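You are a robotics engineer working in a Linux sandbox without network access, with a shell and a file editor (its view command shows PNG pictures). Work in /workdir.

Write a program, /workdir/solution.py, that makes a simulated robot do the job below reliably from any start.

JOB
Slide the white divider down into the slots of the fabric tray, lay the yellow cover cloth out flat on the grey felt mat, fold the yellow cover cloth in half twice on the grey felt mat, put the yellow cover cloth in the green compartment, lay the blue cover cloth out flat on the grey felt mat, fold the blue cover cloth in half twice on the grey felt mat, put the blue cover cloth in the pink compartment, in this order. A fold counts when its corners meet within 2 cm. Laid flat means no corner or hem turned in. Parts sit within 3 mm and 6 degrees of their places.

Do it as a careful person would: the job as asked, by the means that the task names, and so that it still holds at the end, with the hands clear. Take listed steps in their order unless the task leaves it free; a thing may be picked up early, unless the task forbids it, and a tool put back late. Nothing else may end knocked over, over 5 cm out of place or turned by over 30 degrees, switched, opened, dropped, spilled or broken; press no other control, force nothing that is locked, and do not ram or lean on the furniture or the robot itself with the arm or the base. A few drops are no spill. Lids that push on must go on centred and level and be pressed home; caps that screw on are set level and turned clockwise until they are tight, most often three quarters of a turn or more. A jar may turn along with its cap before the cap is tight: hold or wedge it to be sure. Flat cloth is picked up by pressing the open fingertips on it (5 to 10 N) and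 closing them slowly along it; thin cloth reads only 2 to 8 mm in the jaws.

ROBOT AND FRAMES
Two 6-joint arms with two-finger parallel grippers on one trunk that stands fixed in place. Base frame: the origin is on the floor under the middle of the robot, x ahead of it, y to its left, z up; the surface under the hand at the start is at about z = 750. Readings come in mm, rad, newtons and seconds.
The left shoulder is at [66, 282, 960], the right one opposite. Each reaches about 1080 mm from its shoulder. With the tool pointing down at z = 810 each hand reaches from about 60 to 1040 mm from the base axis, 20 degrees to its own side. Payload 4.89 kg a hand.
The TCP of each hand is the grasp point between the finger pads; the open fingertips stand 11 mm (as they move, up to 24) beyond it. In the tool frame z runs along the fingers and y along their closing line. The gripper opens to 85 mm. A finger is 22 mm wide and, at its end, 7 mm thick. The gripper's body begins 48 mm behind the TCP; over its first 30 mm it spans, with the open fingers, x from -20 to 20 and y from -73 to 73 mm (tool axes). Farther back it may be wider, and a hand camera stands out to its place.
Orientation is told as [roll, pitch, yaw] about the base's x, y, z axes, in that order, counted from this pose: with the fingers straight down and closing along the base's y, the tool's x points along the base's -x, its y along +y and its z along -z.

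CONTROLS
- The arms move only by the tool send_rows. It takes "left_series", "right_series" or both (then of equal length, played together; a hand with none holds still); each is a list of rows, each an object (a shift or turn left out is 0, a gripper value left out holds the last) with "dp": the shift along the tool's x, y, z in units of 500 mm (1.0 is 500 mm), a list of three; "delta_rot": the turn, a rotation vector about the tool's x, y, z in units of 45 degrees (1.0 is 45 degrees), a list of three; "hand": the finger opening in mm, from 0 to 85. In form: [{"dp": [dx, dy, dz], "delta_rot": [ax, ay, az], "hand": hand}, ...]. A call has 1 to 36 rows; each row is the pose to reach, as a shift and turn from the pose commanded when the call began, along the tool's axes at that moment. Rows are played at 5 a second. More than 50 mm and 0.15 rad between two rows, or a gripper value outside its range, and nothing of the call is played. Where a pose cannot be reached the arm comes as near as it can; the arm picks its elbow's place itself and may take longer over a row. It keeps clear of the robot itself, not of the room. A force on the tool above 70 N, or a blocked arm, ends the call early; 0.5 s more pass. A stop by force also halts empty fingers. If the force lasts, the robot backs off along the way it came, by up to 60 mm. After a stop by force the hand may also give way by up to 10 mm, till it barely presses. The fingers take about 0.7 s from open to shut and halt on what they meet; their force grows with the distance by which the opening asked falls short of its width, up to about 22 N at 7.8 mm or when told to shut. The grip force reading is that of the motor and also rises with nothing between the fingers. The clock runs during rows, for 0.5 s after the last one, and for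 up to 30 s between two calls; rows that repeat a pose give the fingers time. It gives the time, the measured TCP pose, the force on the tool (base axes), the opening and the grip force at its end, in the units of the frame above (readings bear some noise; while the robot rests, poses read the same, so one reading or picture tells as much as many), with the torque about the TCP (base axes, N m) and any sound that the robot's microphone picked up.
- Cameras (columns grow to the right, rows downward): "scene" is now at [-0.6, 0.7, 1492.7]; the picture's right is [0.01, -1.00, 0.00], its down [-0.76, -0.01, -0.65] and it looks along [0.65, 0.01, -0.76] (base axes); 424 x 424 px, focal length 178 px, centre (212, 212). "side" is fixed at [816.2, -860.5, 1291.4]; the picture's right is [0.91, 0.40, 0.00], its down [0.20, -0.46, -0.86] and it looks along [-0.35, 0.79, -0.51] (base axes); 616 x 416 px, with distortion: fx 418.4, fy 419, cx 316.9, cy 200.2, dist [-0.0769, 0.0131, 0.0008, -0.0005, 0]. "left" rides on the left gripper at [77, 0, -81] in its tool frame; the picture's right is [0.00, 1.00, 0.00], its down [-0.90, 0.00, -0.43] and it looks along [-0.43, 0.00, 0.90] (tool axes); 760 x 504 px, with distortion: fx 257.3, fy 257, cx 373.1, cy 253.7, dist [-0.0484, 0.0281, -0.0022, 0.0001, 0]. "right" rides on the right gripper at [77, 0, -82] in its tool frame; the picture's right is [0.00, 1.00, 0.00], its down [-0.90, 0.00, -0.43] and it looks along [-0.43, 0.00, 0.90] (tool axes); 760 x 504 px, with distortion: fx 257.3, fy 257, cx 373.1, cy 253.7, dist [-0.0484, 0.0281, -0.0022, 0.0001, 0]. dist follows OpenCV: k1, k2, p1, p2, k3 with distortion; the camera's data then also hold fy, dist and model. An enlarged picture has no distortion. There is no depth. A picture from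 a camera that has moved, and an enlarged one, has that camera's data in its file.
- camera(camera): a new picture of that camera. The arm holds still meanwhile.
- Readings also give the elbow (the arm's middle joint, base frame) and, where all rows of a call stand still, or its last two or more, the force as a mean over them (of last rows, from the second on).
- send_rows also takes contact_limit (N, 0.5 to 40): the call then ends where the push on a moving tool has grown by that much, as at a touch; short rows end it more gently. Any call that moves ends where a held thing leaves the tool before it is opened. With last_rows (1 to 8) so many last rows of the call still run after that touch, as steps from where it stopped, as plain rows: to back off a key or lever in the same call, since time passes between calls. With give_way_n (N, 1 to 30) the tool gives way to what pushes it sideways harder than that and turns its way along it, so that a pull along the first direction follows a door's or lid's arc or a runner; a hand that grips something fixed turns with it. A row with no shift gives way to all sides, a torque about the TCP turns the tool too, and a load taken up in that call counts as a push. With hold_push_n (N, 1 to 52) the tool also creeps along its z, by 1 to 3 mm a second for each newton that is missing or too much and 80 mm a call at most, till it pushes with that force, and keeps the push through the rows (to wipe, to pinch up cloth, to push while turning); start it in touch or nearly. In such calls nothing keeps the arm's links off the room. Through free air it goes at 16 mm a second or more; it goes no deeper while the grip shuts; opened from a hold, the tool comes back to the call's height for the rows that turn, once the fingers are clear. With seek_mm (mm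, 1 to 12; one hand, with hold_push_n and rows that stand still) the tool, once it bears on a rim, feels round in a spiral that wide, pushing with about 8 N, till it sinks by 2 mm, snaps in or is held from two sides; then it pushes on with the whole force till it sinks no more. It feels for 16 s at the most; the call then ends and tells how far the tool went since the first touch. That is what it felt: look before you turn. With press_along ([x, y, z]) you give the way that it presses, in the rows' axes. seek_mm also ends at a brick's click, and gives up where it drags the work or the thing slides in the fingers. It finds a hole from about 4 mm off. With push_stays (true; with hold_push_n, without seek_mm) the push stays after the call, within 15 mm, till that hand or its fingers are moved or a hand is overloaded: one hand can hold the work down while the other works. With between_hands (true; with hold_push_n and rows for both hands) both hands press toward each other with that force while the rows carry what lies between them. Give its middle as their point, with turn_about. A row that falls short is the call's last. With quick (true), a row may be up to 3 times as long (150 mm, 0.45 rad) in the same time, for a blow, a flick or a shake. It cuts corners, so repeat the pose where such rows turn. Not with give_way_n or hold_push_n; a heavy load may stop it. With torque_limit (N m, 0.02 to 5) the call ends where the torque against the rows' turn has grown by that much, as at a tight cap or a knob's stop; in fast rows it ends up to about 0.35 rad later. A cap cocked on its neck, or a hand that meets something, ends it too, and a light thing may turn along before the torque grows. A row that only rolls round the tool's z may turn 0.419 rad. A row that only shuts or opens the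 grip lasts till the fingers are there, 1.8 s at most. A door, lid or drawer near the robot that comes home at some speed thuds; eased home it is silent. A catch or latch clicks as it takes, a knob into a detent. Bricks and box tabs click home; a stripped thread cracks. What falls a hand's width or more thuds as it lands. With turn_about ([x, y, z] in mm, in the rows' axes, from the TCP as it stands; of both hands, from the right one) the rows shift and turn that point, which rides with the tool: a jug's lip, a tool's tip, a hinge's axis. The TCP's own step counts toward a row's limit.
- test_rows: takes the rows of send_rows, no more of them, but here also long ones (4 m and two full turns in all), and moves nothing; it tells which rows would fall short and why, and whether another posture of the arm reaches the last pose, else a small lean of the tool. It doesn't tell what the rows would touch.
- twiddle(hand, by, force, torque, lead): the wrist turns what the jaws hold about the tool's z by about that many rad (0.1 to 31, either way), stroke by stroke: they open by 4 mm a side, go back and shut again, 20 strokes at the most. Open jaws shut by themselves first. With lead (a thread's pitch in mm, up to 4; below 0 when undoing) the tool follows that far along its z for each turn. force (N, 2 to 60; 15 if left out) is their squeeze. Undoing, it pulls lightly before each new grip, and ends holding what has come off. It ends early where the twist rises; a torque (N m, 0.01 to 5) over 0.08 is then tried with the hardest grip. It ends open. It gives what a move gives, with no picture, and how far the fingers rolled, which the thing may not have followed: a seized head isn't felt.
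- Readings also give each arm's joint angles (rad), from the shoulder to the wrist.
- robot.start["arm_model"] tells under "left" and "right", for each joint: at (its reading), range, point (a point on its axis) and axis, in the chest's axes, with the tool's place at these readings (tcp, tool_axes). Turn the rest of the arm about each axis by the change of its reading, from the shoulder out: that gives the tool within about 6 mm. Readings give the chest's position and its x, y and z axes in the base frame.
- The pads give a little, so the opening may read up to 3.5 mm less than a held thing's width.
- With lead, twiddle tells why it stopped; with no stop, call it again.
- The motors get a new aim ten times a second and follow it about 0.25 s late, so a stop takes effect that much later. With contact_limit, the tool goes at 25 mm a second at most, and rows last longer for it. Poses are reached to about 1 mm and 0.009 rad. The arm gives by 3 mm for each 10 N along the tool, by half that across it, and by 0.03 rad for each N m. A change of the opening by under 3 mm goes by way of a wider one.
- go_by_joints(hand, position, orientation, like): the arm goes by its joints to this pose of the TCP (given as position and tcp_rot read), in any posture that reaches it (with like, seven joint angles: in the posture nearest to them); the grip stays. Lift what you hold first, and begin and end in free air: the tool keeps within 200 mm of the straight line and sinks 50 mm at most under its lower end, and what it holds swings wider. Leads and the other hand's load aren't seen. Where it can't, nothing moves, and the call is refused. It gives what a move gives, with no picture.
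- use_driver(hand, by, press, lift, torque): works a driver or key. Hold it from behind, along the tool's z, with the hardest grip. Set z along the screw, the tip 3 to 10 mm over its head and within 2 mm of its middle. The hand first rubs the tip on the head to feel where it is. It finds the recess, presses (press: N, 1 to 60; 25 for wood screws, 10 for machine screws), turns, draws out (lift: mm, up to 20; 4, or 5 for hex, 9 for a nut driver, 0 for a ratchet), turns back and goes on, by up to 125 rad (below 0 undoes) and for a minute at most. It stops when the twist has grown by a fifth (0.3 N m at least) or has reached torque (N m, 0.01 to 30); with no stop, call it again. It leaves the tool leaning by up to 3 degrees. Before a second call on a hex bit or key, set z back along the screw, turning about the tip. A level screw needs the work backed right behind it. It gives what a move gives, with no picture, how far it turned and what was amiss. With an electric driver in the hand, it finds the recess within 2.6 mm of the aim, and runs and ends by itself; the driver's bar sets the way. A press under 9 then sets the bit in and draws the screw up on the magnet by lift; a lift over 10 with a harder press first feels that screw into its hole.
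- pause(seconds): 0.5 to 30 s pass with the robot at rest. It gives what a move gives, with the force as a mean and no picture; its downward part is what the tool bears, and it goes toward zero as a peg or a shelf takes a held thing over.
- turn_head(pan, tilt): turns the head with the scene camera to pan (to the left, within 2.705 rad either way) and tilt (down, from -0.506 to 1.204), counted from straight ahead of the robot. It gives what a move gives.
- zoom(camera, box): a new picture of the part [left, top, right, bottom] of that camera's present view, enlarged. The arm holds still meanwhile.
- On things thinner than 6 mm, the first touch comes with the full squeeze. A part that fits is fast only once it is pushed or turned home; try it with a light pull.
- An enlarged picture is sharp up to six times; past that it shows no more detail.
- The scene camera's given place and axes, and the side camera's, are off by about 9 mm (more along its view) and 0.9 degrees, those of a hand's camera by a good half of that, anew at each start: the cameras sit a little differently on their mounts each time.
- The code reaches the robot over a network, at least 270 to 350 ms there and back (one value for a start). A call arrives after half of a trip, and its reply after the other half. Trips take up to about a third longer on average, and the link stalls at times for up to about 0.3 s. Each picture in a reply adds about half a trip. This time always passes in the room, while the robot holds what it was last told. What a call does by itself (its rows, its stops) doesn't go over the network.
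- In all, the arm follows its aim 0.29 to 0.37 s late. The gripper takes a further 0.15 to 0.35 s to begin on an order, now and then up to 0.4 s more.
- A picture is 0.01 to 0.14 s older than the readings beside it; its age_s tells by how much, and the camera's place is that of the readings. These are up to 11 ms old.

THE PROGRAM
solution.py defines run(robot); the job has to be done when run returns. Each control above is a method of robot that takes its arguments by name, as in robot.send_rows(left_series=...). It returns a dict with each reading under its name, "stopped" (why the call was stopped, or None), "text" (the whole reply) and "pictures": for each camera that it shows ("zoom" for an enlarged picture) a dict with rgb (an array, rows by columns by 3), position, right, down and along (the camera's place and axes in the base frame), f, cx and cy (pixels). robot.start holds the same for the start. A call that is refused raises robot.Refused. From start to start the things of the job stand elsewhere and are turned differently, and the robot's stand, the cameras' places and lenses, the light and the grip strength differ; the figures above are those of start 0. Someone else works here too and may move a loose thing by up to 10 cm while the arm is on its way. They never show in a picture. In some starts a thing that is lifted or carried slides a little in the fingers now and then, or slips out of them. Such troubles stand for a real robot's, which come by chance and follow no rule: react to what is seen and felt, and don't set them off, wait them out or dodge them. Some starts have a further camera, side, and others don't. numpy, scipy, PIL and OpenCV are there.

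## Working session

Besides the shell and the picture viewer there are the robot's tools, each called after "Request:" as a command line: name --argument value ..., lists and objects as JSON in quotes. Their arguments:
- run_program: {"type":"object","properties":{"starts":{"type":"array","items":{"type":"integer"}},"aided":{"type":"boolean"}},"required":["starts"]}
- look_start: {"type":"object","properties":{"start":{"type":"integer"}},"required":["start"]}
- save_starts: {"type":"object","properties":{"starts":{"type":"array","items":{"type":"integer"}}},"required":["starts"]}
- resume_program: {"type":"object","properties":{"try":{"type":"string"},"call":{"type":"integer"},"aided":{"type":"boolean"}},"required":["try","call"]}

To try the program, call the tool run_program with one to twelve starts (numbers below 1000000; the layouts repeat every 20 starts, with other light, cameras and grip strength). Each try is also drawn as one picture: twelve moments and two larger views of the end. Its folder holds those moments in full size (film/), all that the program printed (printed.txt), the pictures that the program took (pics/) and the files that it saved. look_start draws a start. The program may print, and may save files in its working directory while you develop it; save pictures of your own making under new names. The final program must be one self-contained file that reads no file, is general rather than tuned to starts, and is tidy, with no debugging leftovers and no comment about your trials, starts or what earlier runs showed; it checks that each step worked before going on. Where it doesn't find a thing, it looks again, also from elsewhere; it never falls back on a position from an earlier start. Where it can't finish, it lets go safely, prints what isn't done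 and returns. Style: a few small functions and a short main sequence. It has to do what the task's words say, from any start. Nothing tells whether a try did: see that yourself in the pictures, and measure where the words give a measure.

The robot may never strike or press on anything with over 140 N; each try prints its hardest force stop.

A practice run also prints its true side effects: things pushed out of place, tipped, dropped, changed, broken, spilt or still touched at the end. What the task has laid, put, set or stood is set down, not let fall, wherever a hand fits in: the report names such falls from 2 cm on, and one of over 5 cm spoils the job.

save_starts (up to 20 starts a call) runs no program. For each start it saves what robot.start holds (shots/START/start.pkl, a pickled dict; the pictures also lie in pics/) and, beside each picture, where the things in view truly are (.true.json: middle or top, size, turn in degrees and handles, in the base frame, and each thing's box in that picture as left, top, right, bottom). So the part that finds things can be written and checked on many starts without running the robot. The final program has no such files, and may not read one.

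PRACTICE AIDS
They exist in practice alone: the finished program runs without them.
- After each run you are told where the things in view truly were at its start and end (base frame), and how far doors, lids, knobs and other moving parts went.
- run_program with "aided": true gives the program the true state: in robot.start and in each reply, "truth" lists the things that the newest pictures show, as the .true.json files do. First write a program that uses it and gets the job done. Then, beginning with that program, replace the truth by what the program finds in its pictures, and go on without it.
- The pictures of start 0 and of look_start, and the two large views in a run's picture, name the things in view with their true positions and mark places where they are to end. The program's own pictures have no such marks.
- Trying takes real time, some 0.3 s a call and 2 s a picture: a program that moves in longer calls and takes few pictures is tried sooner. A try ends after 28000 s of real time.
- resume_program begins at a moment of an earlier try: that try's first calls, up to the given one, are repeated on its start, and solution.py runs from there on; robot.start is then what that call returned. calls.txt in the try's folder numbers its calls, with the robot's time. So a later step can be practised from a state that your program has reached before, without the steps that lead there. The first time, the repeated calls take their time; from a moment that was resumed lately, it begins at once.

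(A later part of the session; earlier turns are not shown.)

```bash
cd /workdir; cat dev/c0.py; echo -------; cat dev/c4.py; echo -------; cat dev/c7.py; echo ------; cat dev/restore.py dev/brief.py
```

```text
EDGE = 405.0
TILT_IN, TILT_OUT, OVERHANG, SIDE, SPLAY = 46.0, 50.0, 16.0, 13.0, 11.0
LAY_Z, OVER, FORWARD = 12.0, 0.0, 5.0


def jaw_at(xy, z, angles, opening):
    """The pose that brings the tip of the lower finger's pad to a point."""
    closing = tool_axes(angles)[:, 1]
    return tips_at(xy, z, angles, opening).shifted(closing * np.sign(closing[2]) * opening / 2)


def corner_toward(outline, way):
    return outline[np.argmax(outline @ way)]


def pinch_against(arms, poses, toward):
    """Shuts the fingers on the mat so that the one on that side stays where it is."""
    arms.move(raised(poses, 80))
    arms.move_exactly(raised(poses, 25), 1.5)
    arms.move(poses, speed=100)
    pose = next(iter(poses.values()))
    widths = [pose.grip] * 3 + list(np.arange(pose.grip - 8, 7, -8)) + [0, 0, 0]
    arms.play({hand: [arms.commanded[hand].shifted(xyz(toward * (pose.grip - max(w, 6)) / 2, 0))._replace(grip=w) for w in widths] for hand in poses},
              hold_push_n=7.5, press_along=(-tool_axes(pose.angles)[2]).tolist())
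    log("AGAINST", [arms.opening(h) for h in poses])


def clamping(hand, yaw, tilt):
    """Tool angles for holding an edge flat: pointing along the bearing yaw, tilted that far from upright."""
    turn = Rotation.from_euler("ZXY", [yaw - 90 * OUTWARD[hand], OUTWARD[hand] * tilt, -SPLAY], degrees=True)
    return turn.as_euler("xyz", degrees=True)


def redrape(arms, eyes, colour, outline):
    mat = eyes.mat
    box = fit_box(outline, mat.z).facing(0); u, v = box.axes
    starts = {h: tips_at(box.point([s * (box.size[0] / 2 - 13), -box.size[1] / 2]), mat.z + 5, aim(box.yaw), 40) for h, s in OUTWARD.items()}
    pinch_against(arms, starts, v)
    arms.move(raised(arms.commanded, 30), speed=80)
    span = box.size[0] - 28
    way = heading(-90)
    trail(arms, {hand: tips_at([EDGE - OVERHANG + 13 + (hand == "left") * span, mat.centre[1] - 75], mat.z + 14, aim()) for hand in HANDS},
          way, HALF_SIDE - MIDDLE_OPENING / 2 - 7)
    arms.let_go(HANDS, 22)
    _S["step"] = "fold1"
    return find_cloth(eyes, colour, mat.centre - [100, 0])


def fold_again(arms, eyes, colour, outline):
    mat = eyes.mat
    box = fit_box(outline, mat.z).facing(0); u, v = box.axes
    near = {"left": corner_toward(outline, v - u), "right": box.point(box.size / 2 * [-1, -1])}
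    K1 = corner_toward(outline, u + v)
    log("CORNERS", rnd([*near.values(), K1]), round(box.yaw, 1))
    at = {h: np.array([EDGE - 3, near[h][1] - OUTWARD[h] * SIDE]) for h in HANDS}
    depth = {h: at[h][0] - near[h][0] + FORWARD for h in HANDS}

    def jaws(dx, z, w, tilt=TILT_IN):
        return {h: jaw_at(at[h] + [dx, 0], TABLE.z + z, clamping(h, box.yaw, tilt), w) for h in HANDS}

    arms.move({h: p.shifted([0, 30 * OUTWARD[h], 0]) for h, p in jaws(20, 120, 50, 15).items()}, jaws(-26, 16, 50, 38), jaws(-22, -24, 50, 40))
    arms.move(jaws(-3, -22, 50, 42), speed=60)
    probe(arms, eyes, "under")
    arms.move(jaws(-3, -8, 50, 45), jaws(-1, 2, 50), jaws(FORWARD, 6, 50), speed=40)
    probe(arms, eyes, "up")
    widths = [50, 50, 38, 26, 14, 0, 0, 0]
    arms.play({h: [jaws(FORWARD, 7, w)[h]._replace(grip=g) for w, g in zip(widths, widths[1:] + [0])] for h in HANDS})
    probe(arms, eyes, "shut")
    at = {h: at[h] + [FORWARD, 0] for h in HANDS}
    run = (K1 - at["left"]) @ u - depth["left"]

    def stage(t, short, z, shift=np.zeros(2)):
        return {h: tips_at(at[h] + (run - short) * t * u + shift, mat.z + z + 2 * (h == "right"),
                           clamping(h, box.yaw, TILT_IN - t * (TILT_IN + TILT_OUT))) for h in HANDS}

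    arms.follow([stage(t, 35, np.interp(t, [0, 0.4, 0.65, 1], [8, 80, 80, 36])) for t in eased(16)])
    arms.move(arms.commanded, rest=2)
    probe(arms, eyes, "over")
    plan = Plan(eyes.wide("left"), square(K1, 160, mat.z + 3))
    seen = corner_toward(plan.outlines(plan.mask(CLOTH_COLOURS[colour]), closing=5, opening=3)[0], v + u)
    log("BELOW", rnd(seen), "was", rnd(K1), "depth", depth)
    goal = seen - (depth["left"] - OVER) * u - SIDE * v
    arms.move(stage(1, 0, LAY_Z, goal - (at["left"] + run * u)), speed=50, rest=2)
    probe(arms, eyes, "laid")
    here = {h: fingertips(arms.commanded[h]._replace(grip=0)) for h in HANDS}
    out = lambda dx, dz, w: {h: jaw_at(here[h][:2] + dx * u, here[h][2] + dz, arms.commanded[h].angles, w) for h in HANDS}
    arms.follow([out(0, 1, 12), out(0, 2, 24), out(0, 2, 36), out(0, 2, 40), out(0, 2, 40), out(0, 2, 40)])
    probe(arms, eyes, "open")
    arms.move(out(28, 3, 40), speed=50)
    probe(arms, eyes, "out")
    arms.move(out(42, 40, 40), {h: Pose(arms.commanded[h].pos + [0, 40 * OUTWARD[h], 130], aim(-90 * OUTWARD[h])) for h in HANDS})
    return find_cloth(eyes, colour, mat.centre)


def stow(arms, eyes, colour, outline, floor):
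    mat = eyes.mat
    box = fit_box(outline, mat.z).facing(0); u, v = box.axes
    span = box.size[1] - 30
    yaw = floor.facing(0).yaw
    pinch_against(arms, {h: tips_at(box.point([-box.size[0] / 2 + 5, s * span / 2]), mat.z + 9, clamping(h, box.yaw, 0), 48) for h, s in OUTWARD.items()}, u)
    grip = np.mean([fingertips(arms.commanded[h]._replace(grip=0))[:2] for h in HANDS], axis=0)
    hang = (box.point([box.size[0] / 2, 0]) - grip) @ u
    log("HANG", hang)

    def swung(toe, z, yaw, t, up=0):
        run, height = np.interp(t, [0, 0.3, 0.6, 1], [hang, 0.84 * hang, 0.58 * hang, 0.12 * hang]), np.interp(t, [0, 0.3, 0.6, 1], [12, 0.42 * hang, 0.68 * hang, hang + 4])
        return {h: tips_at(toe - run * heading(yaw) + s * span / 2 * heading(yaw + 90), z + height + up, clamping(h, yaw, 35 * t)) for h, s in OUTWARD.items()}

    toe, goal = grip + hang * u, floor.centre + (HALF_SIDE / 2 + 3) * heading(yaw)
    arms.follow([swung(toe, mat.z, box.yaw, t) for t in eased(10)])
    arms.move(swung(toe, mat.z, box.yaw, 1, 60), swung(goal - 10 * heading(yaw), FLOOR_Z, yaw, 1, 60), speed=110, rest=3)
    probe(arms, eyes, "hanging")
    arms.move(swung(goal - 10 * heading(yaw), FLOOR_Z, yaw, 1, 10), swung(goal, FLOOR_Z, yaw, 1), speed=60)
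    arms.follow([swung(goal, FLOOR_Z, yaw, 1 - t) for t in eased(12)])
    arms.let_go(HANDS, 20)
    return find_cloth(eyes, colour, floor.centre, FLOOR_Z + 8)


def probe(arms, eyes, tag):
    keep(eyes.zoom("left", [173, 110, 573, 470]), tag)
    t = truth(_S["colour"]); tip = fingertips(arms.pose("left")._replace(grip=arms.opening("left")))
    log("PROBE", tag, "tip", rnd(tip - [0, 0, 754]), t and rnd(np.array(t["own_corners"]) - [0, 0, 754]), "w", arms.opening("left"), arms.opening("right"), "F", arms.readings["left_contact_force"])


tried("fold_again", "fold2")
tried("stow", "stow")
-------

DRAG_N, DRAG_IN, END_TILT, END_Z, TOE, OPEN = 5.0, 32.0, 8.0, 14.0, 80.0, 30.0

def slide_to_edge(arms, eyes, colour, box):
    """box.yaw points away from the side that is to overhang."""
    mat = eyes.mat
    goal = np.array([EDGE - OVERHANG + box.size[0] / 2, mat.centre[1] + 10])
    def on(t):
        now = box._replace(centre=box.centre + t * (goal - box.centre), yaw=box.yaw * max(0, 1 - 1.25 * t))
        return {"left": tips_at(now.point([DRAG_IN - box.size[0] / 2, 0]), mat.z + 9, aim(now.yaw), 80)}
    arms.move({**raised(on(0), 70), "right": parked("right")})
    arms.move(on(0), speed=80)
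    rows = max(distance(goal, box.centre) / 8, abs(box.yaw) / 4)
    arms.follow([on(t) for t in (0, 0, 0, 0, *eased(rows), 1)], hold_push_n=DRAG_N)
    arms.move(raised({"left": arms.commanded["left"]}, 60), speed=100)
    return find_cloth(eyes, colour, goal)

def clamp(arms, eyes, box):
    at = {h: np.array([EDGE - 3, box.point([-box.size[0] / 2, s * (box.size[1] / 2 - SIDE)])[1]]) for h, s in OUTWARD.items()}
    def jaws(dx, z, w, tilt=TILT_IN):
        return {h: jaw_at(at[h] + [dx, 0], TABLE.z + z, clamping(h, box.yaw, tilt), w) for h in HANDS}
    arms.move({h: p.shifted([0, 30 * OUTWARD[h], 0]) for h, p in jaws(20, 120, 50, 15).items()}, jaws(-26, 16, 50, 38), jaws(-22, -24, 50, 40))
    arms.move(jaws(-3, -22, 50, 42), speed=60)
    arms.move(jaws(-3, -8, 50, 45), jaws(-1, 2, 50), jaws(FORWARD, 6, 50), speed=40)
    widths = [50, 50, 38, 26, 14, 0, 0, 0]
    arms.play({h: [jaws(FORWARD, 7, w)[h]._replace(grip=g) for w, g in zip(widths, widths[1:] + [0])] for h in HANDS})
    probe(arms, eyes, "shut")
    return {h: at[h] + [FORWARD, 0] for h in HANDS}

def stow(arms, eyes, colour, outline, floor):
    mat = eyes.mat
    if SLIDE:
        outline = slide_to_edge(arms, eyes, colour, fit_box(outline, mat.z).facing(-90))
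    box = fit_box(outline, mat.z).facing(0); u, v = box.axes
    log("NEAR", rnd(box.point([-box.size[0] / 2, 0])), box.yaw)
    at = clamp(arms, eyes, box)
    span, grip = distance(at["left"], at["right"]), (at["left"] + at["right"]) / 2
    yaw = floor.facing(0).yaw
    hang = (box.point([box.size[0] / 2, 0]) - grip) @ u

    def swung(toe, z, yaw, t, up=0, low=(46, 8)):
        run = np.interp(t, [0, 0.3, 0.6, 1], [1, 0.86, 0.6, 0.2]) * hang
        height = np.interp(t, [0, 0.3, 0.6, 1], [low[1], 0.42 * hang, 0.68 * hang, hang])
        return {h: tips_at(toe - run * heading(yaw) + s * span / 2 * heading(yaw + 90), z + height + up, clamping(h, yaw, low[0] + t * (35 - low[0]))) for h, s in OUTWARD.items()}

    toe, goal = grip + hang * u, floor.centre + TOE * heading(yaw)
    arms.follow([swung(toe, mat.z, box.yaw, t) for t in eased(10)])
    arms.move(swung(toe, mat.z, box.yaw, 1, 70), swung(goal - 10 * heading(yaw), FLOOR_Z, yaw, 1, 70), speed=110, rest=3)
    probe(arms, eyes, "hanging")
    arms.move(swung(goal - 10 * heading(yaw), FLOOR_Z, yaw, 1, 10), swung(goal, FLOOR_Z, yaw, 1), speed=60)
    arms.follow([swung(goal, FLOOR_Z, yaw, 1 - t, low=(END_TILT, END_Z)) for t in eased(12)])
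    probe(arms, eyes, "laid")
    arms.let_go(HANDS, OPEN)
    return find_cloth(eyes, colour, floor.centre, FLOOR_Z + 8)

SLIDE = True
tried("stow", "stow")

@guarded
def run(robot):
    P = PARAMS[run_no() - BASE]; log("PARAMS", P); globals().update(P)
    arms = Arms(robot); eyes = restored_eyes(arms, "093_start29"); mat = eyes.mat; colour = _S["colour"] = "yellow"
    tray = Box(np.array([633.4, -314.8]), TRAY_SIZE, 0.2, FLOOR_Z)
    stow(arms, eyes, colour, saved_outline(*P.get("saved", ("104_start29", 9))), floor_of(tray, P.get("into", "green")))
-------

DEPTHS, OPENING, MODE = dict(left=19.0, right=15.0), 56.0, "lift"
WAY_IN = [(-28, 198, 40), (-24, 156, 36), (30, 136, 30), (76, 100, 24), (110, 52, 16), (138, 14, 8)]

def cornerwise(hand, yaw, tilt=0.0, splay=SPLAY):
    turn = Rotation.from_euler("ZYX", [yaw, -tilt, -OUTWARD[hand] * splay], degrees=True) * Rotation.from_euler("z", -45 * OUTWARD[hand], degrees=True)
    return turn.as_euler("xyz", degrees=True)

def take_corners(arms, mat, box):
    at = {h: box.point(box.size / 2 * [-1, s]) + DEPTHS[h] * inward_for(h, box.yaw) for h, s in OUTWARD.items()}
    arms.move({"left": tips_at(at["left"] + [0, 110], mat.z + 120, cornerwise("left", box.yaw, 0, 0), OPENING)})
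    pinch(arms, {"right": tips_at(at["right"], mat.z + 5, cornerwise("right", box.yaw, 0, 0), OPENING)}, lift=2)
    arms.move({"right": tips_at(at["right"], mat.z + 8, cornerwise("right", box.yaw, 0, 22))}, speed=40)
    pinch(arms, {"left": tips_at(at["left"], mat.z + 5, cornerwise("left", box.yaw, 0, 0), OPENING)}, lift=2)
    arms.move({h: tips_at(at[h], mat.z + 8, cornerwise(h, box.yaw)) for h in HANDS}, speed=40)
    return at

def stow(arms, eyes, colour, outline, floor):
    mat = eyes.mat
    box = fit_box(outline, mat.z).facing(0); u, v = box.axes
    floor = floor.facing(0)
    at = take_corners(arms, mat, box); shape = cornerwise
    probe(arms, eyes, "pinched")
    if MODE == "edge":
        shift = np.array([EDGE - OVERHANG - box.point([-box.size[0] / 2, 0])[0], 0])
        arms.move({h: tips_at(at[h] + shift, mat.z + 6, cornerwise(h, box.yaw)) for h in HANDS}, speed=70)
        arms.let_go(HANDS, 30)
        box = fit_box(find_cloth(eyes, colour, box.centre + shift), mat.z).facing(0); u, v = box.axes
        log("NEAR", rnd(box.point([-box.size[0] / 2, 0])), box.yaw)
        at = clamp(arms, eyes, box); shape = clamping
    grip = (at["left"] + at["right"]) / 2
    spread = (at["left"] - at["right"]) @ box.axes.T / 2
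    def held(xy, z, yaw, tilt):
        return {h: tips_at(xy + s * spread @ [heading(yaw), heading(yaw + 90)], z, shape(h, yaw, tilt)) for h, s in OUTWARD.items()}
    def inside(d, h, tilt):
        return held(floor.point([floor.size[0] / 2 - d, 0]), floor.z + h, floor.yaw, tilt)
    low = 46 if MODE == "edge" else 0
    arms.follow([held(grip + np.interp(t, [0, 0.3, 0.6, 1], [0, 18, 48, 105]) * u, mat.z + np.interp(t, [0, 0.3, 0.6, 1], [8, 50, 84, 130]), box.yaw, low + (38 - low) * t) for t in eased(10)])
    arms.move(held(grip + 115 * u, mat.z + 200, box.yaw, 40), inside(*WAY_IN[0]), speed=140, rest=2)
    probe(arms, eyes, "hanging")
    arms.move(inside(*WAY_IN[1]), speed=70)
    way = np.array(WAY_IN[1:], float)
    arms.follow([inside(*(np.interp(t * (len(way) - 1), range(len(way)), c) for c in way.T)) for t in eased(16)])
    arms.let_go(HANDS, 28)
    return find_cloth(eyes, colour, floor.centre, FLOOR_Z + 8)

tried("stow", "stow")

@guarded
def run(robot):
    P = PARAMS[run_no() - BASE]; log("PARAMS", P); globals().update(P)
    arms = Arms(robot); eyes = restored_eyes(arms, "093_start29"); mat = eyes.mat; colour = _S["colour"] = "yellow"
    tray = Box(np.array([633.4, -314.8]), TRAY_SIZE, 0.2, FLOOR_Z)
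    stow(arms, eyes, colour, saved_outline(*P.get("saved", ("104_start29", 9))), floor_of(tray, P.get("into", "green")))
------

import glob
from PIL import Image

def load_picture(path):
    d = json.load(open(path[:-3] + "json")); d["rgb"] = np.asarray(Image.open(path).convert("RGB"))
    return d

def restored_eyes(arms, run):
    folder = f"/workdir/runs/{run}"
    eyes = Eyes.__new__(Eyes); eyes.arms, eyes.robot = arms, arms and arms.robot
    cache = folder + "/eyes.pkl"
    if not os.path.exists(cache):
        mat = find_mat(View(load_picture(folder + "/pics/000_scene.png"))); mounts, gains = {}, {}
        for hand in HANDS:
            pics = [load_picture(f) for f in sorted(glob.glob(f"{folder}/pics/*_{hand}.png"))[1:6]]
            mounts[hand], mat = fit_mount(pics, mat)
            grey = np.median(Plan(View(pics[-1], mounts[hand]), mat.sized(300, 300), step=4.0).rgb.reshape(-1, 3), axis=0)
            gains[hand] = grey.mean() / grey
        pickle.dump((mounts, gains, tuple(mat)), open(cache, "wb"))
    eyes.mounts, eyes.gains, mat = pickle.load(open(cache, "rb")); eyes.mat = Box(*mat)
    eyes.scene = View(load_picture(folder + "/pics/000_scene.png")); eyes.mounts["scene"] = np.zeros(6); eyes.gains["scene"] = grey_gains(eyes.scene, eyes.mat)
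    return eyes


def snap(arms, camera, box, tag):
    im = np.ascontiguousarray(np.asarray(arms.robot.zoom(camera=camera, box=list(box))["pictures"]["zoom"]["rgb"])[..., ::-1])
    h, w = im.shape[:2]; m = min(h, w)
    im = cv2.resize(im[(h - m) // 2:(h + m) // 2, (w - m) // 2:(w + m) // 2], (460, 460))
    _S["pic"] += 1
    cv2.putText(im, f"{start_no()}.{_S['pic']} {tag}", (4, 20), 0, 0.7, (0, 0, 255), 2)
    cv2.imwrite(f"v{_S['pic']:02d}.jpg", im)


def side_snap(arms, point, half, tag):
    if "side" not in _S:
        _S["side"] = View(load_picture(glob.glob(f"/workdir/runs/03*_start{start_no()}/pics/000_side.png")[0]))
    v = _S["side"]; c = v.pixels(np.array(point, float)); r = half * v.focal[0] / distance(point, v.pos)
    snap(arms, "side", [int(c[0] - 1.48 * r), int(c[1] - r), int(c[0] + 1.48 * r), int(c[1] + r)], tag)


def saved_outline(run, number):
    return pickle.load(open(f"/workdir/runs/{run}/v{number:02d}.pkl", "rb"))["o"]
import sys, re, glob
for d in sorted(glob.glob(f'runs/{sys.argv[1]}_start*')):
    if len(sys.argv)>2 and d.split('start')[1] not in sys.argv[2:]: continue
    out=[]
    for l in open(d+'/log.txt'):
        m=re.search(r'SEEN v(\d+) (\w+) after (\w*) A=([\d.]+)(.*)',l)
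        if m:
            v,c,st,A,rest=m.groups(); A=int(float(A)*100+.5)
            if st=='start': out.append(f'\n  {l[:5].strip()}s {c[0]} v{v}:{A}')
            elif st in('draw','spread','iron'):
                sh=re.search(r'sh\[([\d,]+)\]',rest)
                out.append(f'{st[0]}{A}'+(f"/{max(map(int,sh.group(1).split(',')))}" if sh and A>88 else ''))
            else:
                g=re.search(r'GAPS (\S+)|SPREAD (\d+) flat(\d+)',rest); a=re.search(r'around(\S+) short(\S+)',rest)
                out.append(f'{st}(v{v} {a.group(1)+a.group(2) if a else A} {g.group(0).replace("SPREAD ","S").replace("GAPS ","G") if g else ""})')
        elif 'MISHAP' in l: out.append('!'+l.split('MISHAP')[1].split(' w ')[0].strip().replace('a pinch did not take','miss').replace('a grip was lost','lost')[:38]+'!')
        elif 'FLAT' in l: out.append('FLAT')
    print(d[9:],' '.join(out))
```

```bash
cd /workdir; for r in 104 116 117; do echo == $r; cat runs/${r}_start*/log.txt | cut -c1-230; done; python3 dev/brief.py 093; ls runs/093_start29 | head -40; ls runs/093_start29/pics | head -30
```

```text
== 104
    0 #0 PARAMS {'src': '093_start29', 'v': 7}
  333 #5 AGAINST [3.1, 3.2]
  354 #13 SEEN v1 yellow after fold1 A=0.50 box[275,138] around[280,142] short[3,1,2,1] dent-3 | open 0.52 top 765 GAPS [2,6]
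  354 #13 CORNERS [[389,36],[389,-99],[663,36]] -0.2
  364 #16 PROBE under tip [418,24,-9] [[665,34,1],[664,34,3],[388,38,-3],[388,32,-4]] w 50.9 50.1 F [0.3, 0.5, 0.9]
  366 #18 PROBE up tip [425,25,20] [[665,34,1],[664,34,3],[395,35,19],[395,30,15]] w 50.9 50.1 F [0.4, 0.2, -0.5]
  370 #20 PROBE shut tip [408,25,2] [[663,34,1],[662,34,3],[394,34,16],[393,29,16]] w 2.9 2.3 F [0.0, -0.6, 2.3]
  377 #23 PROBE over tip [609,23,35] [[663,34,1],[662,34,3],[623,32,46],[625,27,49]] w 2.6 2.3 F [1.0, 0.6, 0.2]
  377 #24 BELOW [663,35] was [663,36] depth {'left': np.float64(18.239317479137753), 'right': np.float64(17.925065539512957)}
  380 #26 PROBE laid tip [645,22,10] [[663,34,1],[664,33,2],[659,31,21],[661,26,24]] w 2.6 2.3 F [0.4, -0.3, -0.3]
  383 #28 PROBE open tip [632,22,28] [[663,34,1],[665,33,1],[657,32,27],[655,26,32]] w 39.9 40.2 F [0.2, -0.1, -0.3]
  386 #30 PROBE out tip [660,22,29] [[663,34,1],[665,33,2],[667,33,7],[665,29,10]] w 39.9 40.2 F [0.3, -1.3, 0.2]
  396 #33 SEEN v9 yellow after fold2 A=0.25 box[140,140] around[142,142] short[2,2,2,2] dent-2 | open 0.26 top 769 SPREAD 10 flat5 [[-2,2,5],[0,1,6],[2,1,11],[0,-3,14]]
  396 #33 RESULT fold2 True
  410 #38 AGAINST [10.5, 10.7]
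  410 #38 HANG 114.44915979475567
  420 #41 PROBE hanging tip [770,-260,178] [[766,-249,48],[764,-287,24],[772,-302,29],[780,-261,67]] w 9.4 8.4 F [-0.3, -0.2, -0.6]
  442 #47 SEEN v11 yellow after stow A=0.27 box[180,147] around[185,161] short[1,1,0,22] dent-28 | open 0.26 top 790 SPREAD 53 flat53 [[-2,25,8],[-12,-13,8],[-2,-28,8],[16,16,15]]
  442 #47 RESULT stow True
  442 #47 END
== 116
    0 #0 PARAMS {}
  417 #6 PINCH stow r[536,-91]y44o56 w3.5 g9
  433 #12 PINCH stow l[540,24]y-46o56 w3.2 g5
  434 #14 PROBE pinched tip [540,24,4] [[647,37,1],[645,37,3],[646,37,4],[646,35,6]] w 3.2 3.5 F [0.0, -0.4, 0.3]
  444 #17 PROBE hanging tip [840,-256,198] [[859,-240,99],[857,-234,127],[865,-237,136],[868,-235,149]] w 3.2 3.5 F [0.6, -0.2, -0.8]
  461 #23 SEEN v3 yellow after stow A=0.40 box[183,179] around[185,185] short[3,3,6,11] dent-24 | open 0.25 top 791 SPREAD 18 flat13 [[4,2,8],[2,2,9],[2,-2,17],[-9,-2,20]]
  461 #23 RESULT stow True
  461 #23 END
== 117
    0 #0 PARAMS {'MODE': 'edge', 'DEPTHS': {'left': 16, 'right': 15}}
  417 #6 PINCH stow r[536,-91]y44o56 w3.5 g9
  435 #13 PINCH stow l[538,27]y-46o56 w3.1 g7
  436 #15 PROBE pinched tip [538,26,4] [[653,34,1],[655,32,2],[654,33,9],[651,31,11]] w 3.1 3.5 F [0.5, -0.8, 0.1]
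  450 #20 SEEN v2 yellow after stow A=0.24 box[138,135] around[143,138] short[1,2,1,3] dent-3 | open 0.25 top 768 SPREAD 9 flat4 [[0,2,5],[2,0,6],[1,1,10],[-2,-2,13]]
  450 #20 NEAR [387,-35] 1.9511862186564173
  464 #25 PROBE shut tip [407,21,5] [[505,42,1],[501,42,2],[499,39,6],[497,35,8]] w 4.8 4.1 F [0.9, -0.7, 3.4]
  474 #28 PROBE hanging tip [841,-258,202] [[851,-237,89],[851,-232,110],[861,-239,114],[874,-242,122]] w 4.6 3.5 F [0.2, 0.3, 0.1]
  493 #34 SEEN v5 yellow after stow A=0.28 box[179,173] around[185,182] short[0,1,16,6] dent-41 | open 0.26 top 784 SPREAD 19 flat15 [[6,5,8],[-1,5,9],[-1,-2,15],[-3,-7,19]]
  493 #34 RESULT stow True
  493 #34 END
start24 
  99s y v1:26 d36 s54 s80 s86 i91/3 i94/5 i95/4 s90/14 i94/10 i99/6 FLAT fold1(v12 [286,144][4,7,0,0] G[7,24]) fold2(v14 [150,149][4,15,9,6] S34 flat32) fold2(v15 [154,150][5,11,10,7] S33 flat33) stow(v16 [173,156][13,2,28,21] S40 flat37) 
  620s b v17:32 d40 s80 i82 s85 i89/12 i85 s94/2 i100/3 FLAT fold1(v26 [281,143][4,3,1,0] G[7,14]) fold2(v28 [147,145][5,4,5,4] S36 flat22) fold2(v29 [146,145][5,4,5,4] S16 flat13) stow(v30 [142,140][3,2,9,3] S32 flat19)
start25 
  95s y v1:26 d39 s64 s70 s91/12 i99/4 FLAT fold1(v7 [282,143][5,6,0,0] G[4,11]) fold2(v9 [151,151][3,7,6,9] S32 flat32) fold2(v10 [151,151][7,5,8,2] S33 flat33) stow(v11 [149,141][4,1,27,2] S37 flat37) 
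  478s b v12:33 d45 d54 s76 s94/11 i98/7 i98/3 FLAT fold1(v19 [286,152][10,9,1,0] G[10,31]) fold2(v21 [161,149][9,8,15,3] S51 flat51) fold2(v22 [159,151][15,3,8,8] S56 flat56) !fold_again the second fold came out as! 
  836s b v23:27 d30 s33 s55 s58 s59 s63 d37 s72 s91/5 i94/5 i97/9 i94/15
start26 
  108s y v1:26 d43 s62 s67 s81 i80 s88 i92/17 i93/23 i98/18 i99/17 s87 i94/19 i98/18 i99/19 i97/19 s88 i96/18 i97/21 i97/21 i99/19 s93/19 i96/19 i99/12 i99/9 i98/9 s99/11 i100/10 i100/9 i100/6 FLAT fold1(v31 [284,142][5,1,0,0] G[5,19]) fold2(v33 [143,142][3,3,4,0] S37 flat35) fold2(v34 [143,141][2,3,4,1] S39 flat38) stow(v35 [139,138][1,6,1,2] S37 flat37) 
  1292s b v36:33 d47
start27 
  94s y v1:26 d35 s25 d44 s45 s63 s72 s73 s72 s74 d40 d36 s33 s45 d48 s72 s72 s91/21 i94/11 i97/5 i97/6 s97/8 i98/7 i98/11 i99/7 i99/6 FLAT fold1(v27 [282,143][3,5,2,1] G[5,14]) fold2(v29 [150,144][2,5,2,4] S66 flat65) fold2(v30 [155,143][2,6,7,4] S78 flat77) !fold_again the second fold came out as! 
  1190s y v31:26 d34 s43 s46
start28 
start29 
  98s y v1:26 d42 s57 s88 i95/8 i99/6 FLAT fold1(v7 [281,143][5,2,1,0] G[4,7]) fold2(v9 [143,142][3,2,2,1] S15 flat12) fold2(v10 [141,141][3,2,2,1] S14 flat12) stow(v11 [137,137][4,2,10,3] S26 flat17) 
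  444s b v12:33 d45 s65 s96/7 FLAT fold1(v16 [282,142][1,3,2,0] G[5,11]) fold2(v18 [150,143][3,1,3,4] S25 flat21) fold2(v19 [149,143][4,1,3,4] S22 flat22) stow(v20 [155,153][11,24,2,44] S121 flat121)
start30 
start31 
  100s y v1:26 d42 s62 s81 i96/14 i98/14 i98/15 i99/15 s91/19 i99/15 i98/18 i98/16 i98/16 s92/16 i99/17 i98/16 i99/16 i99/16 s87 i96/6 s92/18 i98/18 i99/16 i99/17 i99/17 s92/17 i98/17 i99/17 i98/16 i99/16 s86 i99/16 i99/16 i98/18 i98/17 s91/18 i99/17 i99/16
start32 
  99s y v1:26 d49 s67 s83 i89/23 i87 s85 i87 !spread miss! s85 !spread miss! s78 d36 s63 s68 s76 s83 i91/22 i98/16 i99/13 i100/14 !spread miss! s92/15 i99/11 i99/10 i99/12 i100/9 s92/16 i97/14 i98/8 i96/16 s91/18 i98/8 i96/14 i98/10 i96/15 s87 i97/6 FLAT
start33 
start34 
  100s y v1:21 d45 s64 s63 s67 s80 i83 s83 i82 s73 s79 d47 s74 s73 s72 s71 d38 s66 !spread miss! s63 s63 s67 d43 s58 s65 s67 s68 d41 s66 s67 s68 s68
start35 
  100s y v1:26 d49 s65 s90/13 i97/10 i96/10 i97/9 i97/8 !spread miss! s91/4 i97/7 FLAT fold1(v11 [281,143][3,11,0,1] G[6,8]) fold2(v13 [146,145][5,4,7,7] S33 flat22) fold2(v14 [150,146][5,5,3,7] S23 flat23) stow(v15 [144,138][1,6,4,33] S36 flat35) 
  599s b v16:33 d46 s56 s72 s79 s80 i80 s80 i80 d48 s74 s89/21 i98/17 i99/18 i98/15 i100/17 s84 i92/18 i94/12
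calls.txt
eyes.pkl
film
film.png
log.txt
pics
printed.txt
solution.py
v01.jpg
v01.pkl
v02.jpg
v02.pkl
v03.jpg
v03.pkl
v04.jpg
v04.pkl
v05.jpg
v05.pkl
v06.jpg
v06.pkl
v07.jpg
v07.pkl
v08.jpg
v09.jpg
v09.pkl
v10.jpg
v10.pkl
v11.jpg
v11.pkl
v12.jpg
v12.pkl
v13.jpg
v13.pkl
v14.jpg
v14.pkl
v15.jpg
v15.pkl
v16.jpg
v16.pkl
v17.jpg
000_left.json
000_left.png
000_right.json
000_right.png
000_scene.json
000_scene.png
000_side.json
000_side.png
002_left.json
002_left.png
005_left.json
005_left.png
007_left.json
007_left.png
010_left.json
010_left.png
012_left.json
012_left.png
015_right.json
015_right.png
017_right.json
017_right.png
020_right.json
020_right.png
022_right.json
022_right.png
025_right.json
025_right.png
027_right.json
027_right.png
```

```bash
cd /workdir; cat dev/pairs.py dev/pairs2.py dev/ik.py dev/mock.py dev/pick.py; head -60 runs/093_start29/calls.txt | cut -c1-150
```

```text
import glob, pickle, sys, os
sys.path.insert(0,'dev')
from lib import *
def states():
    for f in sorted(glob.glob('runs/*/v*.pkl')):
        try: d=pickle.load(open(f,'rb'))
        except Exception: continue
        if not isinstance(d,dict) or d.get('tc') is None or 'o' not in d: continue
        if d.get('step') in ('fold1','fold2','stow'): continue
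        yield f,d
if __name__=='__main__':
    import collections
    S=list(states()); print(len(S), collections.Counter(f.split('/')[1][:3] for f,d in S).most_common(12))
    print(np.histogram([openness(d['o']) for f,d in S],[0,.3,.4,.5,.6,.7,.8,.9,1.1]))
from pairs import *
from scipy.optimize import minimize
def between(outline,a,b):
    n=len(outline); k=(b.index-a.index)%n
    return outline[(a.index+np.arange(k))%n] if k<n/2 else outline[(b.index+np.arange(n-k))%n]
def feats(o,a,b):
    seg=between(o,a,b); span=distance(a.tip,b.tip); n=across(unit(b.tip-a.tip))
    off=(seg[12:-12]-a.tip)@n
    t=np.linspace(-1,1,len(off)); rough=np.std(off-np.polyval(np.polyfit(t,off,2),t)); bow=np.ptp(off)
    ta,tb=sorted([trueness(a),trueness(b)])
    return dict(ta=ta,tb=tb,along=np.exp(-((len(seg)-275)/20)**2),along2=np.exp(-((len(seg)-275)/45)**2),span=np.exp(-((span-268)/20)**2),span2=min(span/277,1),
       over=max(span-280,0)/20, rough=np.exp(-rough/1.5),bow=np.exp(-bow/12),angmax=max(a.angle,b.angle)/90,angmin=min(a.angle,b.angle)/90, bend=np.exp(-max(a.bend,b.bend)/1.5))
rows=[]
for f,d in states():
    o,tc=d['o'],d['tc']; A=openness(o)
    if not .3<A<.86 or d['step']=='start': continue
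    cs=corners_of(o); P=[]
    for a,b in itertools.combinations(cs,2):
        if not 150<distance(a.tip,b.tip)<1.1*277: continue
        da,db=distance(a.tip,tc[:,:2]),distance(b.tip,tc[:,:2]); ia,ib=da.argmin(),db.argmin()
        good=da.min()<22 and db.min()<22 and (ia-ib)%2==1
        P.append((feats(o,a,b),good,pair_merit(o,a,b)+trueness(a)+trueness(b),int(da.min()<22)+int(db.min()<22)))
    if P: rows.append((f,A,P))
have=[r for r in rows if any(p[1] for p in r[2])]
print(len(rows),len(have),'old',np.mean([max(r[2],key=lambda p:p[2])[1] for r in have]))
for lo,hi in ((.3,.55),(.55,.7),(.7,.86)): print(lo,hi,sum(lo<r[1]<=hi for r in rows),sum(lo<r[1]<=hi for r in have))
def fit(keys):
    X=np.array([[p[0][k] for k in keys]+[1] for r in rows for p in r[2]]); y=np.array([p[1] for r in rows for p in r[2]])
    w=minimize(lambda w: np.sum(np.logaddexp(0,X@w)-y*(X@w))+0.05*w[:-1]@w[:-1],np.zeros(X.shape[1])).x
    acc=np.mean([max(r[2],key=lambda p:np.dot([p[0][k] for k in keys],w[:-1]))[1] for r in have])
    return np.sum(np.logaddexp(0,X@w)-y*(X@w)),acc,dict(zip(keys+['1'],w.round(1)))
keys=[]; allk=list(rows[0][2][0][0])
for _ in range(7):
    res=min(((fit(keys+[k]),k) for k in allk if k not in keys),key=lambda t:t[0][0]); keys.append(res[1]); print(round(res[0][0]),round(res[0][1],2),{k:float(v) for k,v in res[0][2].items()})
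import pickle, sys
sys.path.insert(0, '/workdir/dev')
from lib import *
M = pickle.load(open('/workdir/shots/0/start.pkl','rb'))['arm_model']
def fk(h, q):
    m = M[h]; P = np.array(m['point'] + [m['tcp']], float); A = np.array(m['axis'], float); R = np.array(m['tool_axes'], float).T
    for i in range(7):
        if i == 2: continue
        r = Rotation.from_rotvec(unit(A[i]) * (q[i] - m['at'][i])).as_matrix()
        P[i+1:] = (P[i+1:] - P[i]) @ r.T + P[i]; A[i+1:] = A[i+1:] @ r.T; R = r @ R
    return P + [0, 0, 960], R, A
def ik(h, pose, q0=None):
    q0 = np.array(M[h]['at'] if q0 is None else q0)
    def f(q):
        P, R, _ = fk(h, q)
        return np.r_[(P[-1] - pose.pos) / 200, Rotation.from_matrix(R @ tool_axes(pose.angles).T).as_rotvec(), 1e-4 * (q - q0)]
    return least_squares(f, q0).x
def show(h, poses):
    q = None
    for p in poses: q = ik(h, p, q)
    P, R, A = fk(h, q)
    print(h[0], np.round(q, 2), 'elbow', P[3].round(), 'w1', P[4].round(), 'w2', P[5].round(), 'wc', (P[7] - 242 * R[:, 2]).round(), 'tcp', P[7].round())
def flip_poses(h, xy, z, lean, splay, tilt):
    a = tilted(aim(-135 * OUTWARD[h], lean), OUTWARD[h] * heading(90), splay)
    return [tips_at(xy, z, aim(-45 * OUTWARD[h] * k)) for k in (1, 2)] + [tips_at(xy, z, tilted(a, heading(180), t)) for t in np.linspace(0, tilt, 5)]
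if __name__ == '__main__':
    print('067 end'); show('left', flip_poses('left', (520, 1), 782, 0, 0, 65)); show('right', flip_poses('right', (525, -113), 782, -15, 12, 65))
    print('069 stop'); show('left', flip_poses('left', (573, 0), 833, 0, 18, 70)); show('right', flip_poses('right', (577, -105), 833, -8, 0, 70))
    print('wish'); show('left', flip_poses('left', (560, 0), 782, 0, 0, 65)); show('left', flip_poses('left', (560, 0), 782, 0, -10, 70)); show('right', flip_poses('right', (560, -113), 782, -15, 12, 65))
import sys, glob, pickle; sys.path.insert(0,'dev')
import lib
from lib import *
class Robot:
    class Refused(Exception): pass
    def __init__(s):
        s.p={h:parked(h).pos.copy() for h in HANDS}; s.R={h:tool_axes(aim()) for h in HANDS}; s.w={h:85. for h in HANDS}; s.t=0; s.start=s.read()
    def read(s):
        d=dict(stopped=None,text='',time=s.t)
        for h in HANDS:
            d[h+'_position']=s.p[h].tolist(); d[h+'_tcp_rot']=Rotation.from_matrix(s.R[h]@FINGERS_DOWN).as_euler('xyz').tolist(); d[h+'_grip_width']=max(s.w[h],2.5); d[h+'_grasp_force']=0
        return d
    def send_rows(s,**k):
        for h in HANDS:
            rows=k.get(h+'_series')
            if not rows: continue
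            assert 1<=len(rows)<=36
            lp,lr=np.zeros(3),Rotation.identity()
            for r in rows:
                dp=500*np.array(r['dp']); dr=Rotation.from_rotvec(np.pi/4*np.array(r['delta_rot']))
                a,b=np.linalg.norm(dp-lp),(lr.inv()*dr).magnitude()
                assert a<=50 and b<=0.15,(a,b)
                lp,lr=dp,dr
                if 'hand' in r: assert 0<=r['hand']<=85; s.w[h]=r['hand']
            s.p[h]=s.p[h]+s.R[h]@lp; s.R[h]=s.R[h]@lr.as_matrix(); n=len(rows)
        s.t+=n/5+.9
        return s.read()
    def test_rows(s,**k): return dict(text='ok')
mat=Box(np.array([625.,-15]),MAT_SIZE,0.,753); tray=Box(np.array([633.,-315]),TRAY_SIZE,0.,FLOOR_Z)
class E: pass
eyes=E(); eyes.mat=mat
def rect(c,a,b):
    q=Box(np.array(c,float),np.array([a,b],float),2.,0).corners; q=np.vstack([q,q[:1]])
    return np.vstack([np.linspace(q[i],q[i+1],int(distance(q[i],q[i+1])),endpoint=False) for i in range(4)])
arms=Arms(Robot())
outs=[pickle.load(open(f,'rb')) for f in sorted(glob.glob('runs/059_start*/v*.pkl'))[:20]]
print(len(outs))
ch=np.random.default_rng(0)
for d in outs:
    o=d['o']; arms.park(); arms.let_go(HANDS)
    lies_flat(o,mat)
    if worth_smoothing(o,mat,[]): smooth(arms,mat,o,True)
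    else: unfold(arms,mat,tray,o,[],ch,CORNER_PINCHES[0],False)
seq=[rect([625,0],277,139),rect([560,0],140,141),rect([560,0],140,141),rect([723,-315],140,141),rect([723,-315],140,141)]
lib.find_cloth=lambda *a,**k: seq.pop(0)
L=[190,150,139]
lib.corner_below=lambda a,e,h,c: np.array([538.,-15+70*OUTWARD[h]])
t=arms.robot.t
o=fold_once(arms,eyes,'yellow',rect([625,-15],277,277)); print(arms.robot.t-t)
o=fold_again(arms,eyes,'yellow',o); print(arms.robot.t-t)
stow(arms,eyes,'yellow',o,floor_of(tray,'green')); print(arms.robot.t-t)
arms.move({h:Pose(grip=0) for h in HANDS}); set_down(arms,mat); give_up(arms)
print('ok')
import sys, glob, cv2, numpy as np
# pick.py SIZE COLS file...
size, cols = int(sys.argv[1]), int(sys.argv[2])
ims=[cv2.imread(f) for f in sys.argv[3:]]
ims=[cv2.resize(i,(size,int(size*ims[0].shape[0]/ims[0].shape[1])),interpolation=cv2.INTER_AREA) for i in ims]
ims+=[np.zeros_like(ims[0])]*(-len(ims)%cols)
cv2.imwrite("dev/m.png",np.vstack([np.hstack(ims[i:i+cols]) for i in range(0,len(ims),cols)]))
1 4.0 s send_rows
2 4.4 s camera
3 8.7 s send_rows
4 9.1 s camera
5 11.1 s send_rows
6 11.4 s camera
7 15.8 s send_rows
8 16.2 s camera
9 19.0 s send_rows
10 19.4 s camera
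11 24.1 s send_rows
12 24.5 s camera
13 28.7 s send_rows
14 29.1 s camera
15 31.0 s send_rows
16 31.4 s camera
17 35.7 s send_rows
18 36.0 s camera
19 38.9 s send_rows
20 39.2 s camera
21 43.6 s send_rows
22 43.9 s camera
23 46.4 s send_rows
24 46.8 s zoom
25 49.8 s send_rows
26 50.1 s camera
27 53.3 s send_rows
28 53.6 s zoom
29 58.4 s send_rows
30 61.4 s send_rows
31 63.8 s send_rows
32 65.7 s send_rows
33 70.7 s send_rows
34 71.0 s zoom
35 72.5 s send_rows
36 76.0 s send_rows
37 78.1 s send_rows
38 80.2 s send_rows
39 82.6 s send_rows
40 82.9 s zoom
41 85.3 s send_rows
42 87.1 s send_rows
43 89.7 s send_rows
44 91.0 s send_rows
45 95.4 s send_rows
46 95.7 s camera
47 98.0 s send_rows
48 98.3 s zoom
49 99.0 s test_rows
50 100.1 s send_rows
51 105.0 s send_rows
52 106.3 s send_rows
53 107.5 s send_rows
54 108.8 s send_rows
55 116.8 s send_rows
56 118.9 s send_rows
57 123.3 s send_rows
58 129.7 s send_rows
59 131.8 s send_rows
60 133.9 s send_rows
```

```bash
cd /workdir; grep -n "over=\|over =\|True)" dev/[cefghu]*.py | head -20; ls -lt dev/*.py | head -30; grep -l "over" runs/*/log.txt | head -30; python3 dev/pick.py 230 8 $(ls runs/093_start31/v0[1-9].jpg runs/093_start31/v1[0-6].jpg runs/093_start26/v0[1-9].jpg runs/093_start26/v1[0-6].jpg runs/093_start32/v0[1-9].jpg runs/093_start32/v1[0-6].jpg)
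```

```text
dev/c0.py:31:    turn = Rotation.from_euler("ZXY", [yaw - 90 * OUTWARD[hand], OUTWARD[hand] * tilt, -SPLAY], degrees=True)
dev/c0.py:32:    return turn.as_euler("xyz", degrees=True)
dev/c6.py:7:    return Rotation.from_euler("ZX", [yaw - 90 * OUTWARD[HAND], OUTWARD[HAND] * tilt], degrees=True).as_euler("xyz", degrees=True)
dev/c7.py:6:    turn = Rotation.from_euler("ZYX", [yaw, -tilt, -OUTWARD[hand] * splay], degrees=True) * Rotation.from_euler("z", -45 * OUTWARD[hand], degrees=True)
dev/c7.py:7:    return turn.as_euler("xyz", degrees=True)
dev/exp2.py:10:    a.play({holder: [hp] * 3}, hold_push_n=15, push_stays=True)
dev/exp3.py:29:    return Rotation.from_euler("y", deg, degrees=True).as_matrix() @ rot
dev/g4.py:28:def corners_now(arms, colour, tag, pic=True):
dev/h0.py:14:def tell(arms, tag, hand="left", box=(213, 130, 533, 400), pic=True):
dev/hooks.py:131:        if tag in ("fold1", "fold2", "stow"): log("RESULT", tag, True)
dev/u4.py:9:    spread(arms, mat, *plan_spread(arms, mat, tray, cs, outline.mean(0), CORNER_PINCHES[0], True))
-rw-r--r-- 1 agent agent  2310 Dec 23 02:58 dev/pairs2.py
-rw-r--r-- 1 agent agent   616 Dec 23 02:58 dev/pairs.py
-rw-r--r-- 1 agent agent 56686 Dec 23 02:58 dev/lib.py
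-rw-r--r-- 1 agent agent    80 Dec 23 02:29 dev/p.py
-rw-r--r-- 1 agent agent  3289 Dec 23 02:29 dev/c7.py
-rw-r--r-- 1 agent agent  2921 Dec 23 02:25 dev/c6.py
-rw-r--r-- 1 agent agent  2398 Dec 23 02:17 dev/c5.py
-rw-r--r-- 1 agent agent  3120 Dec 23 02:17 dev/c3.py
-rw-r--r-- 1 agent agent  3628 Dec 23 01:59 dev/c4.py
-rw-r--r-- 1 agent agent   245 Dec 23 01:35 dev/ik3.py
-rw-r--r-- 1 agent agent  6649 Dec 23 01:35 dev/c0.py
-rw-r--r-- 1 agent agent   613 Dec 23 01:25 dev/c2.py
-rw-r--r-- 1 agent agent   535 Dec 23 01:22 dev/c1.py
-rw-r--r-- 1 agent agent   851 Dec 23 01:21 dev/te.py
-rw-r--r-- 1 agent agent   484 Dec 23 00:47 dev/f1.py
-rw-r--r-- 1 agent agent  1029 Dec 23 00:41 dev/u4.py
-rw-r--r-- 1 agent agent  1529 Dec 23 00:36 dev/u3.py
-rw-r--r-- 1 agent agent  1736 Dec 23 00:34 dev/tips.py
-rw-r--r-- 1 agent agent  2119 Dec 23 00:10 dev/u2.py
-rw-r--r-- 1 agent agent  2581 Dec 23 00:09 dev/mock.py
-rw-r--r-- 1 agent agent  7927 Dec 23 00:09 dev/hooks.py
-rw-r--r-- 1 agent agent   598 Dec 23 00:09 dev/col2.py
-rw-r--r-- 1 agent agent  1166 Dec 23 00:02 dev/brief.py
-rw-r--r-- 1 agent agent    33 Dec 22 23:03 dev/all.py
-rw-r--r-- 1 agent agent  1056 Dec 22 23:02 dev/st.py
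-rw-r--r-- 1 agent agent   819 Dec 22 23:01 dev/st2.py
-rw-r--r-- 1 agent agent    99 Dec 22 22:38 dev/d1.py
-rw-r--r-- 1 agent agent   695 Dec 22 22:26 dev/h3.py
-rw-r--r-- 1 agent agent  2114 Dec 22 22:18 dev/restore.py
-rw-r--r-- 1 agent agent  2740 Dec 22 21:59 dev/h4.py
runs/006_start11/log.txt
runs/006_start14/log.txt
runs/006_start16/log.txt
runs/006_start2/log.txt
runs/006_start4/log.txt
runs/006_start8/log.txt
runs/012_start1/log.txt
runs/073_start10/log.txt
runs/100_start29/log.txt
runs/103_start29/log.txt
runs/104_start29/log.txt
```

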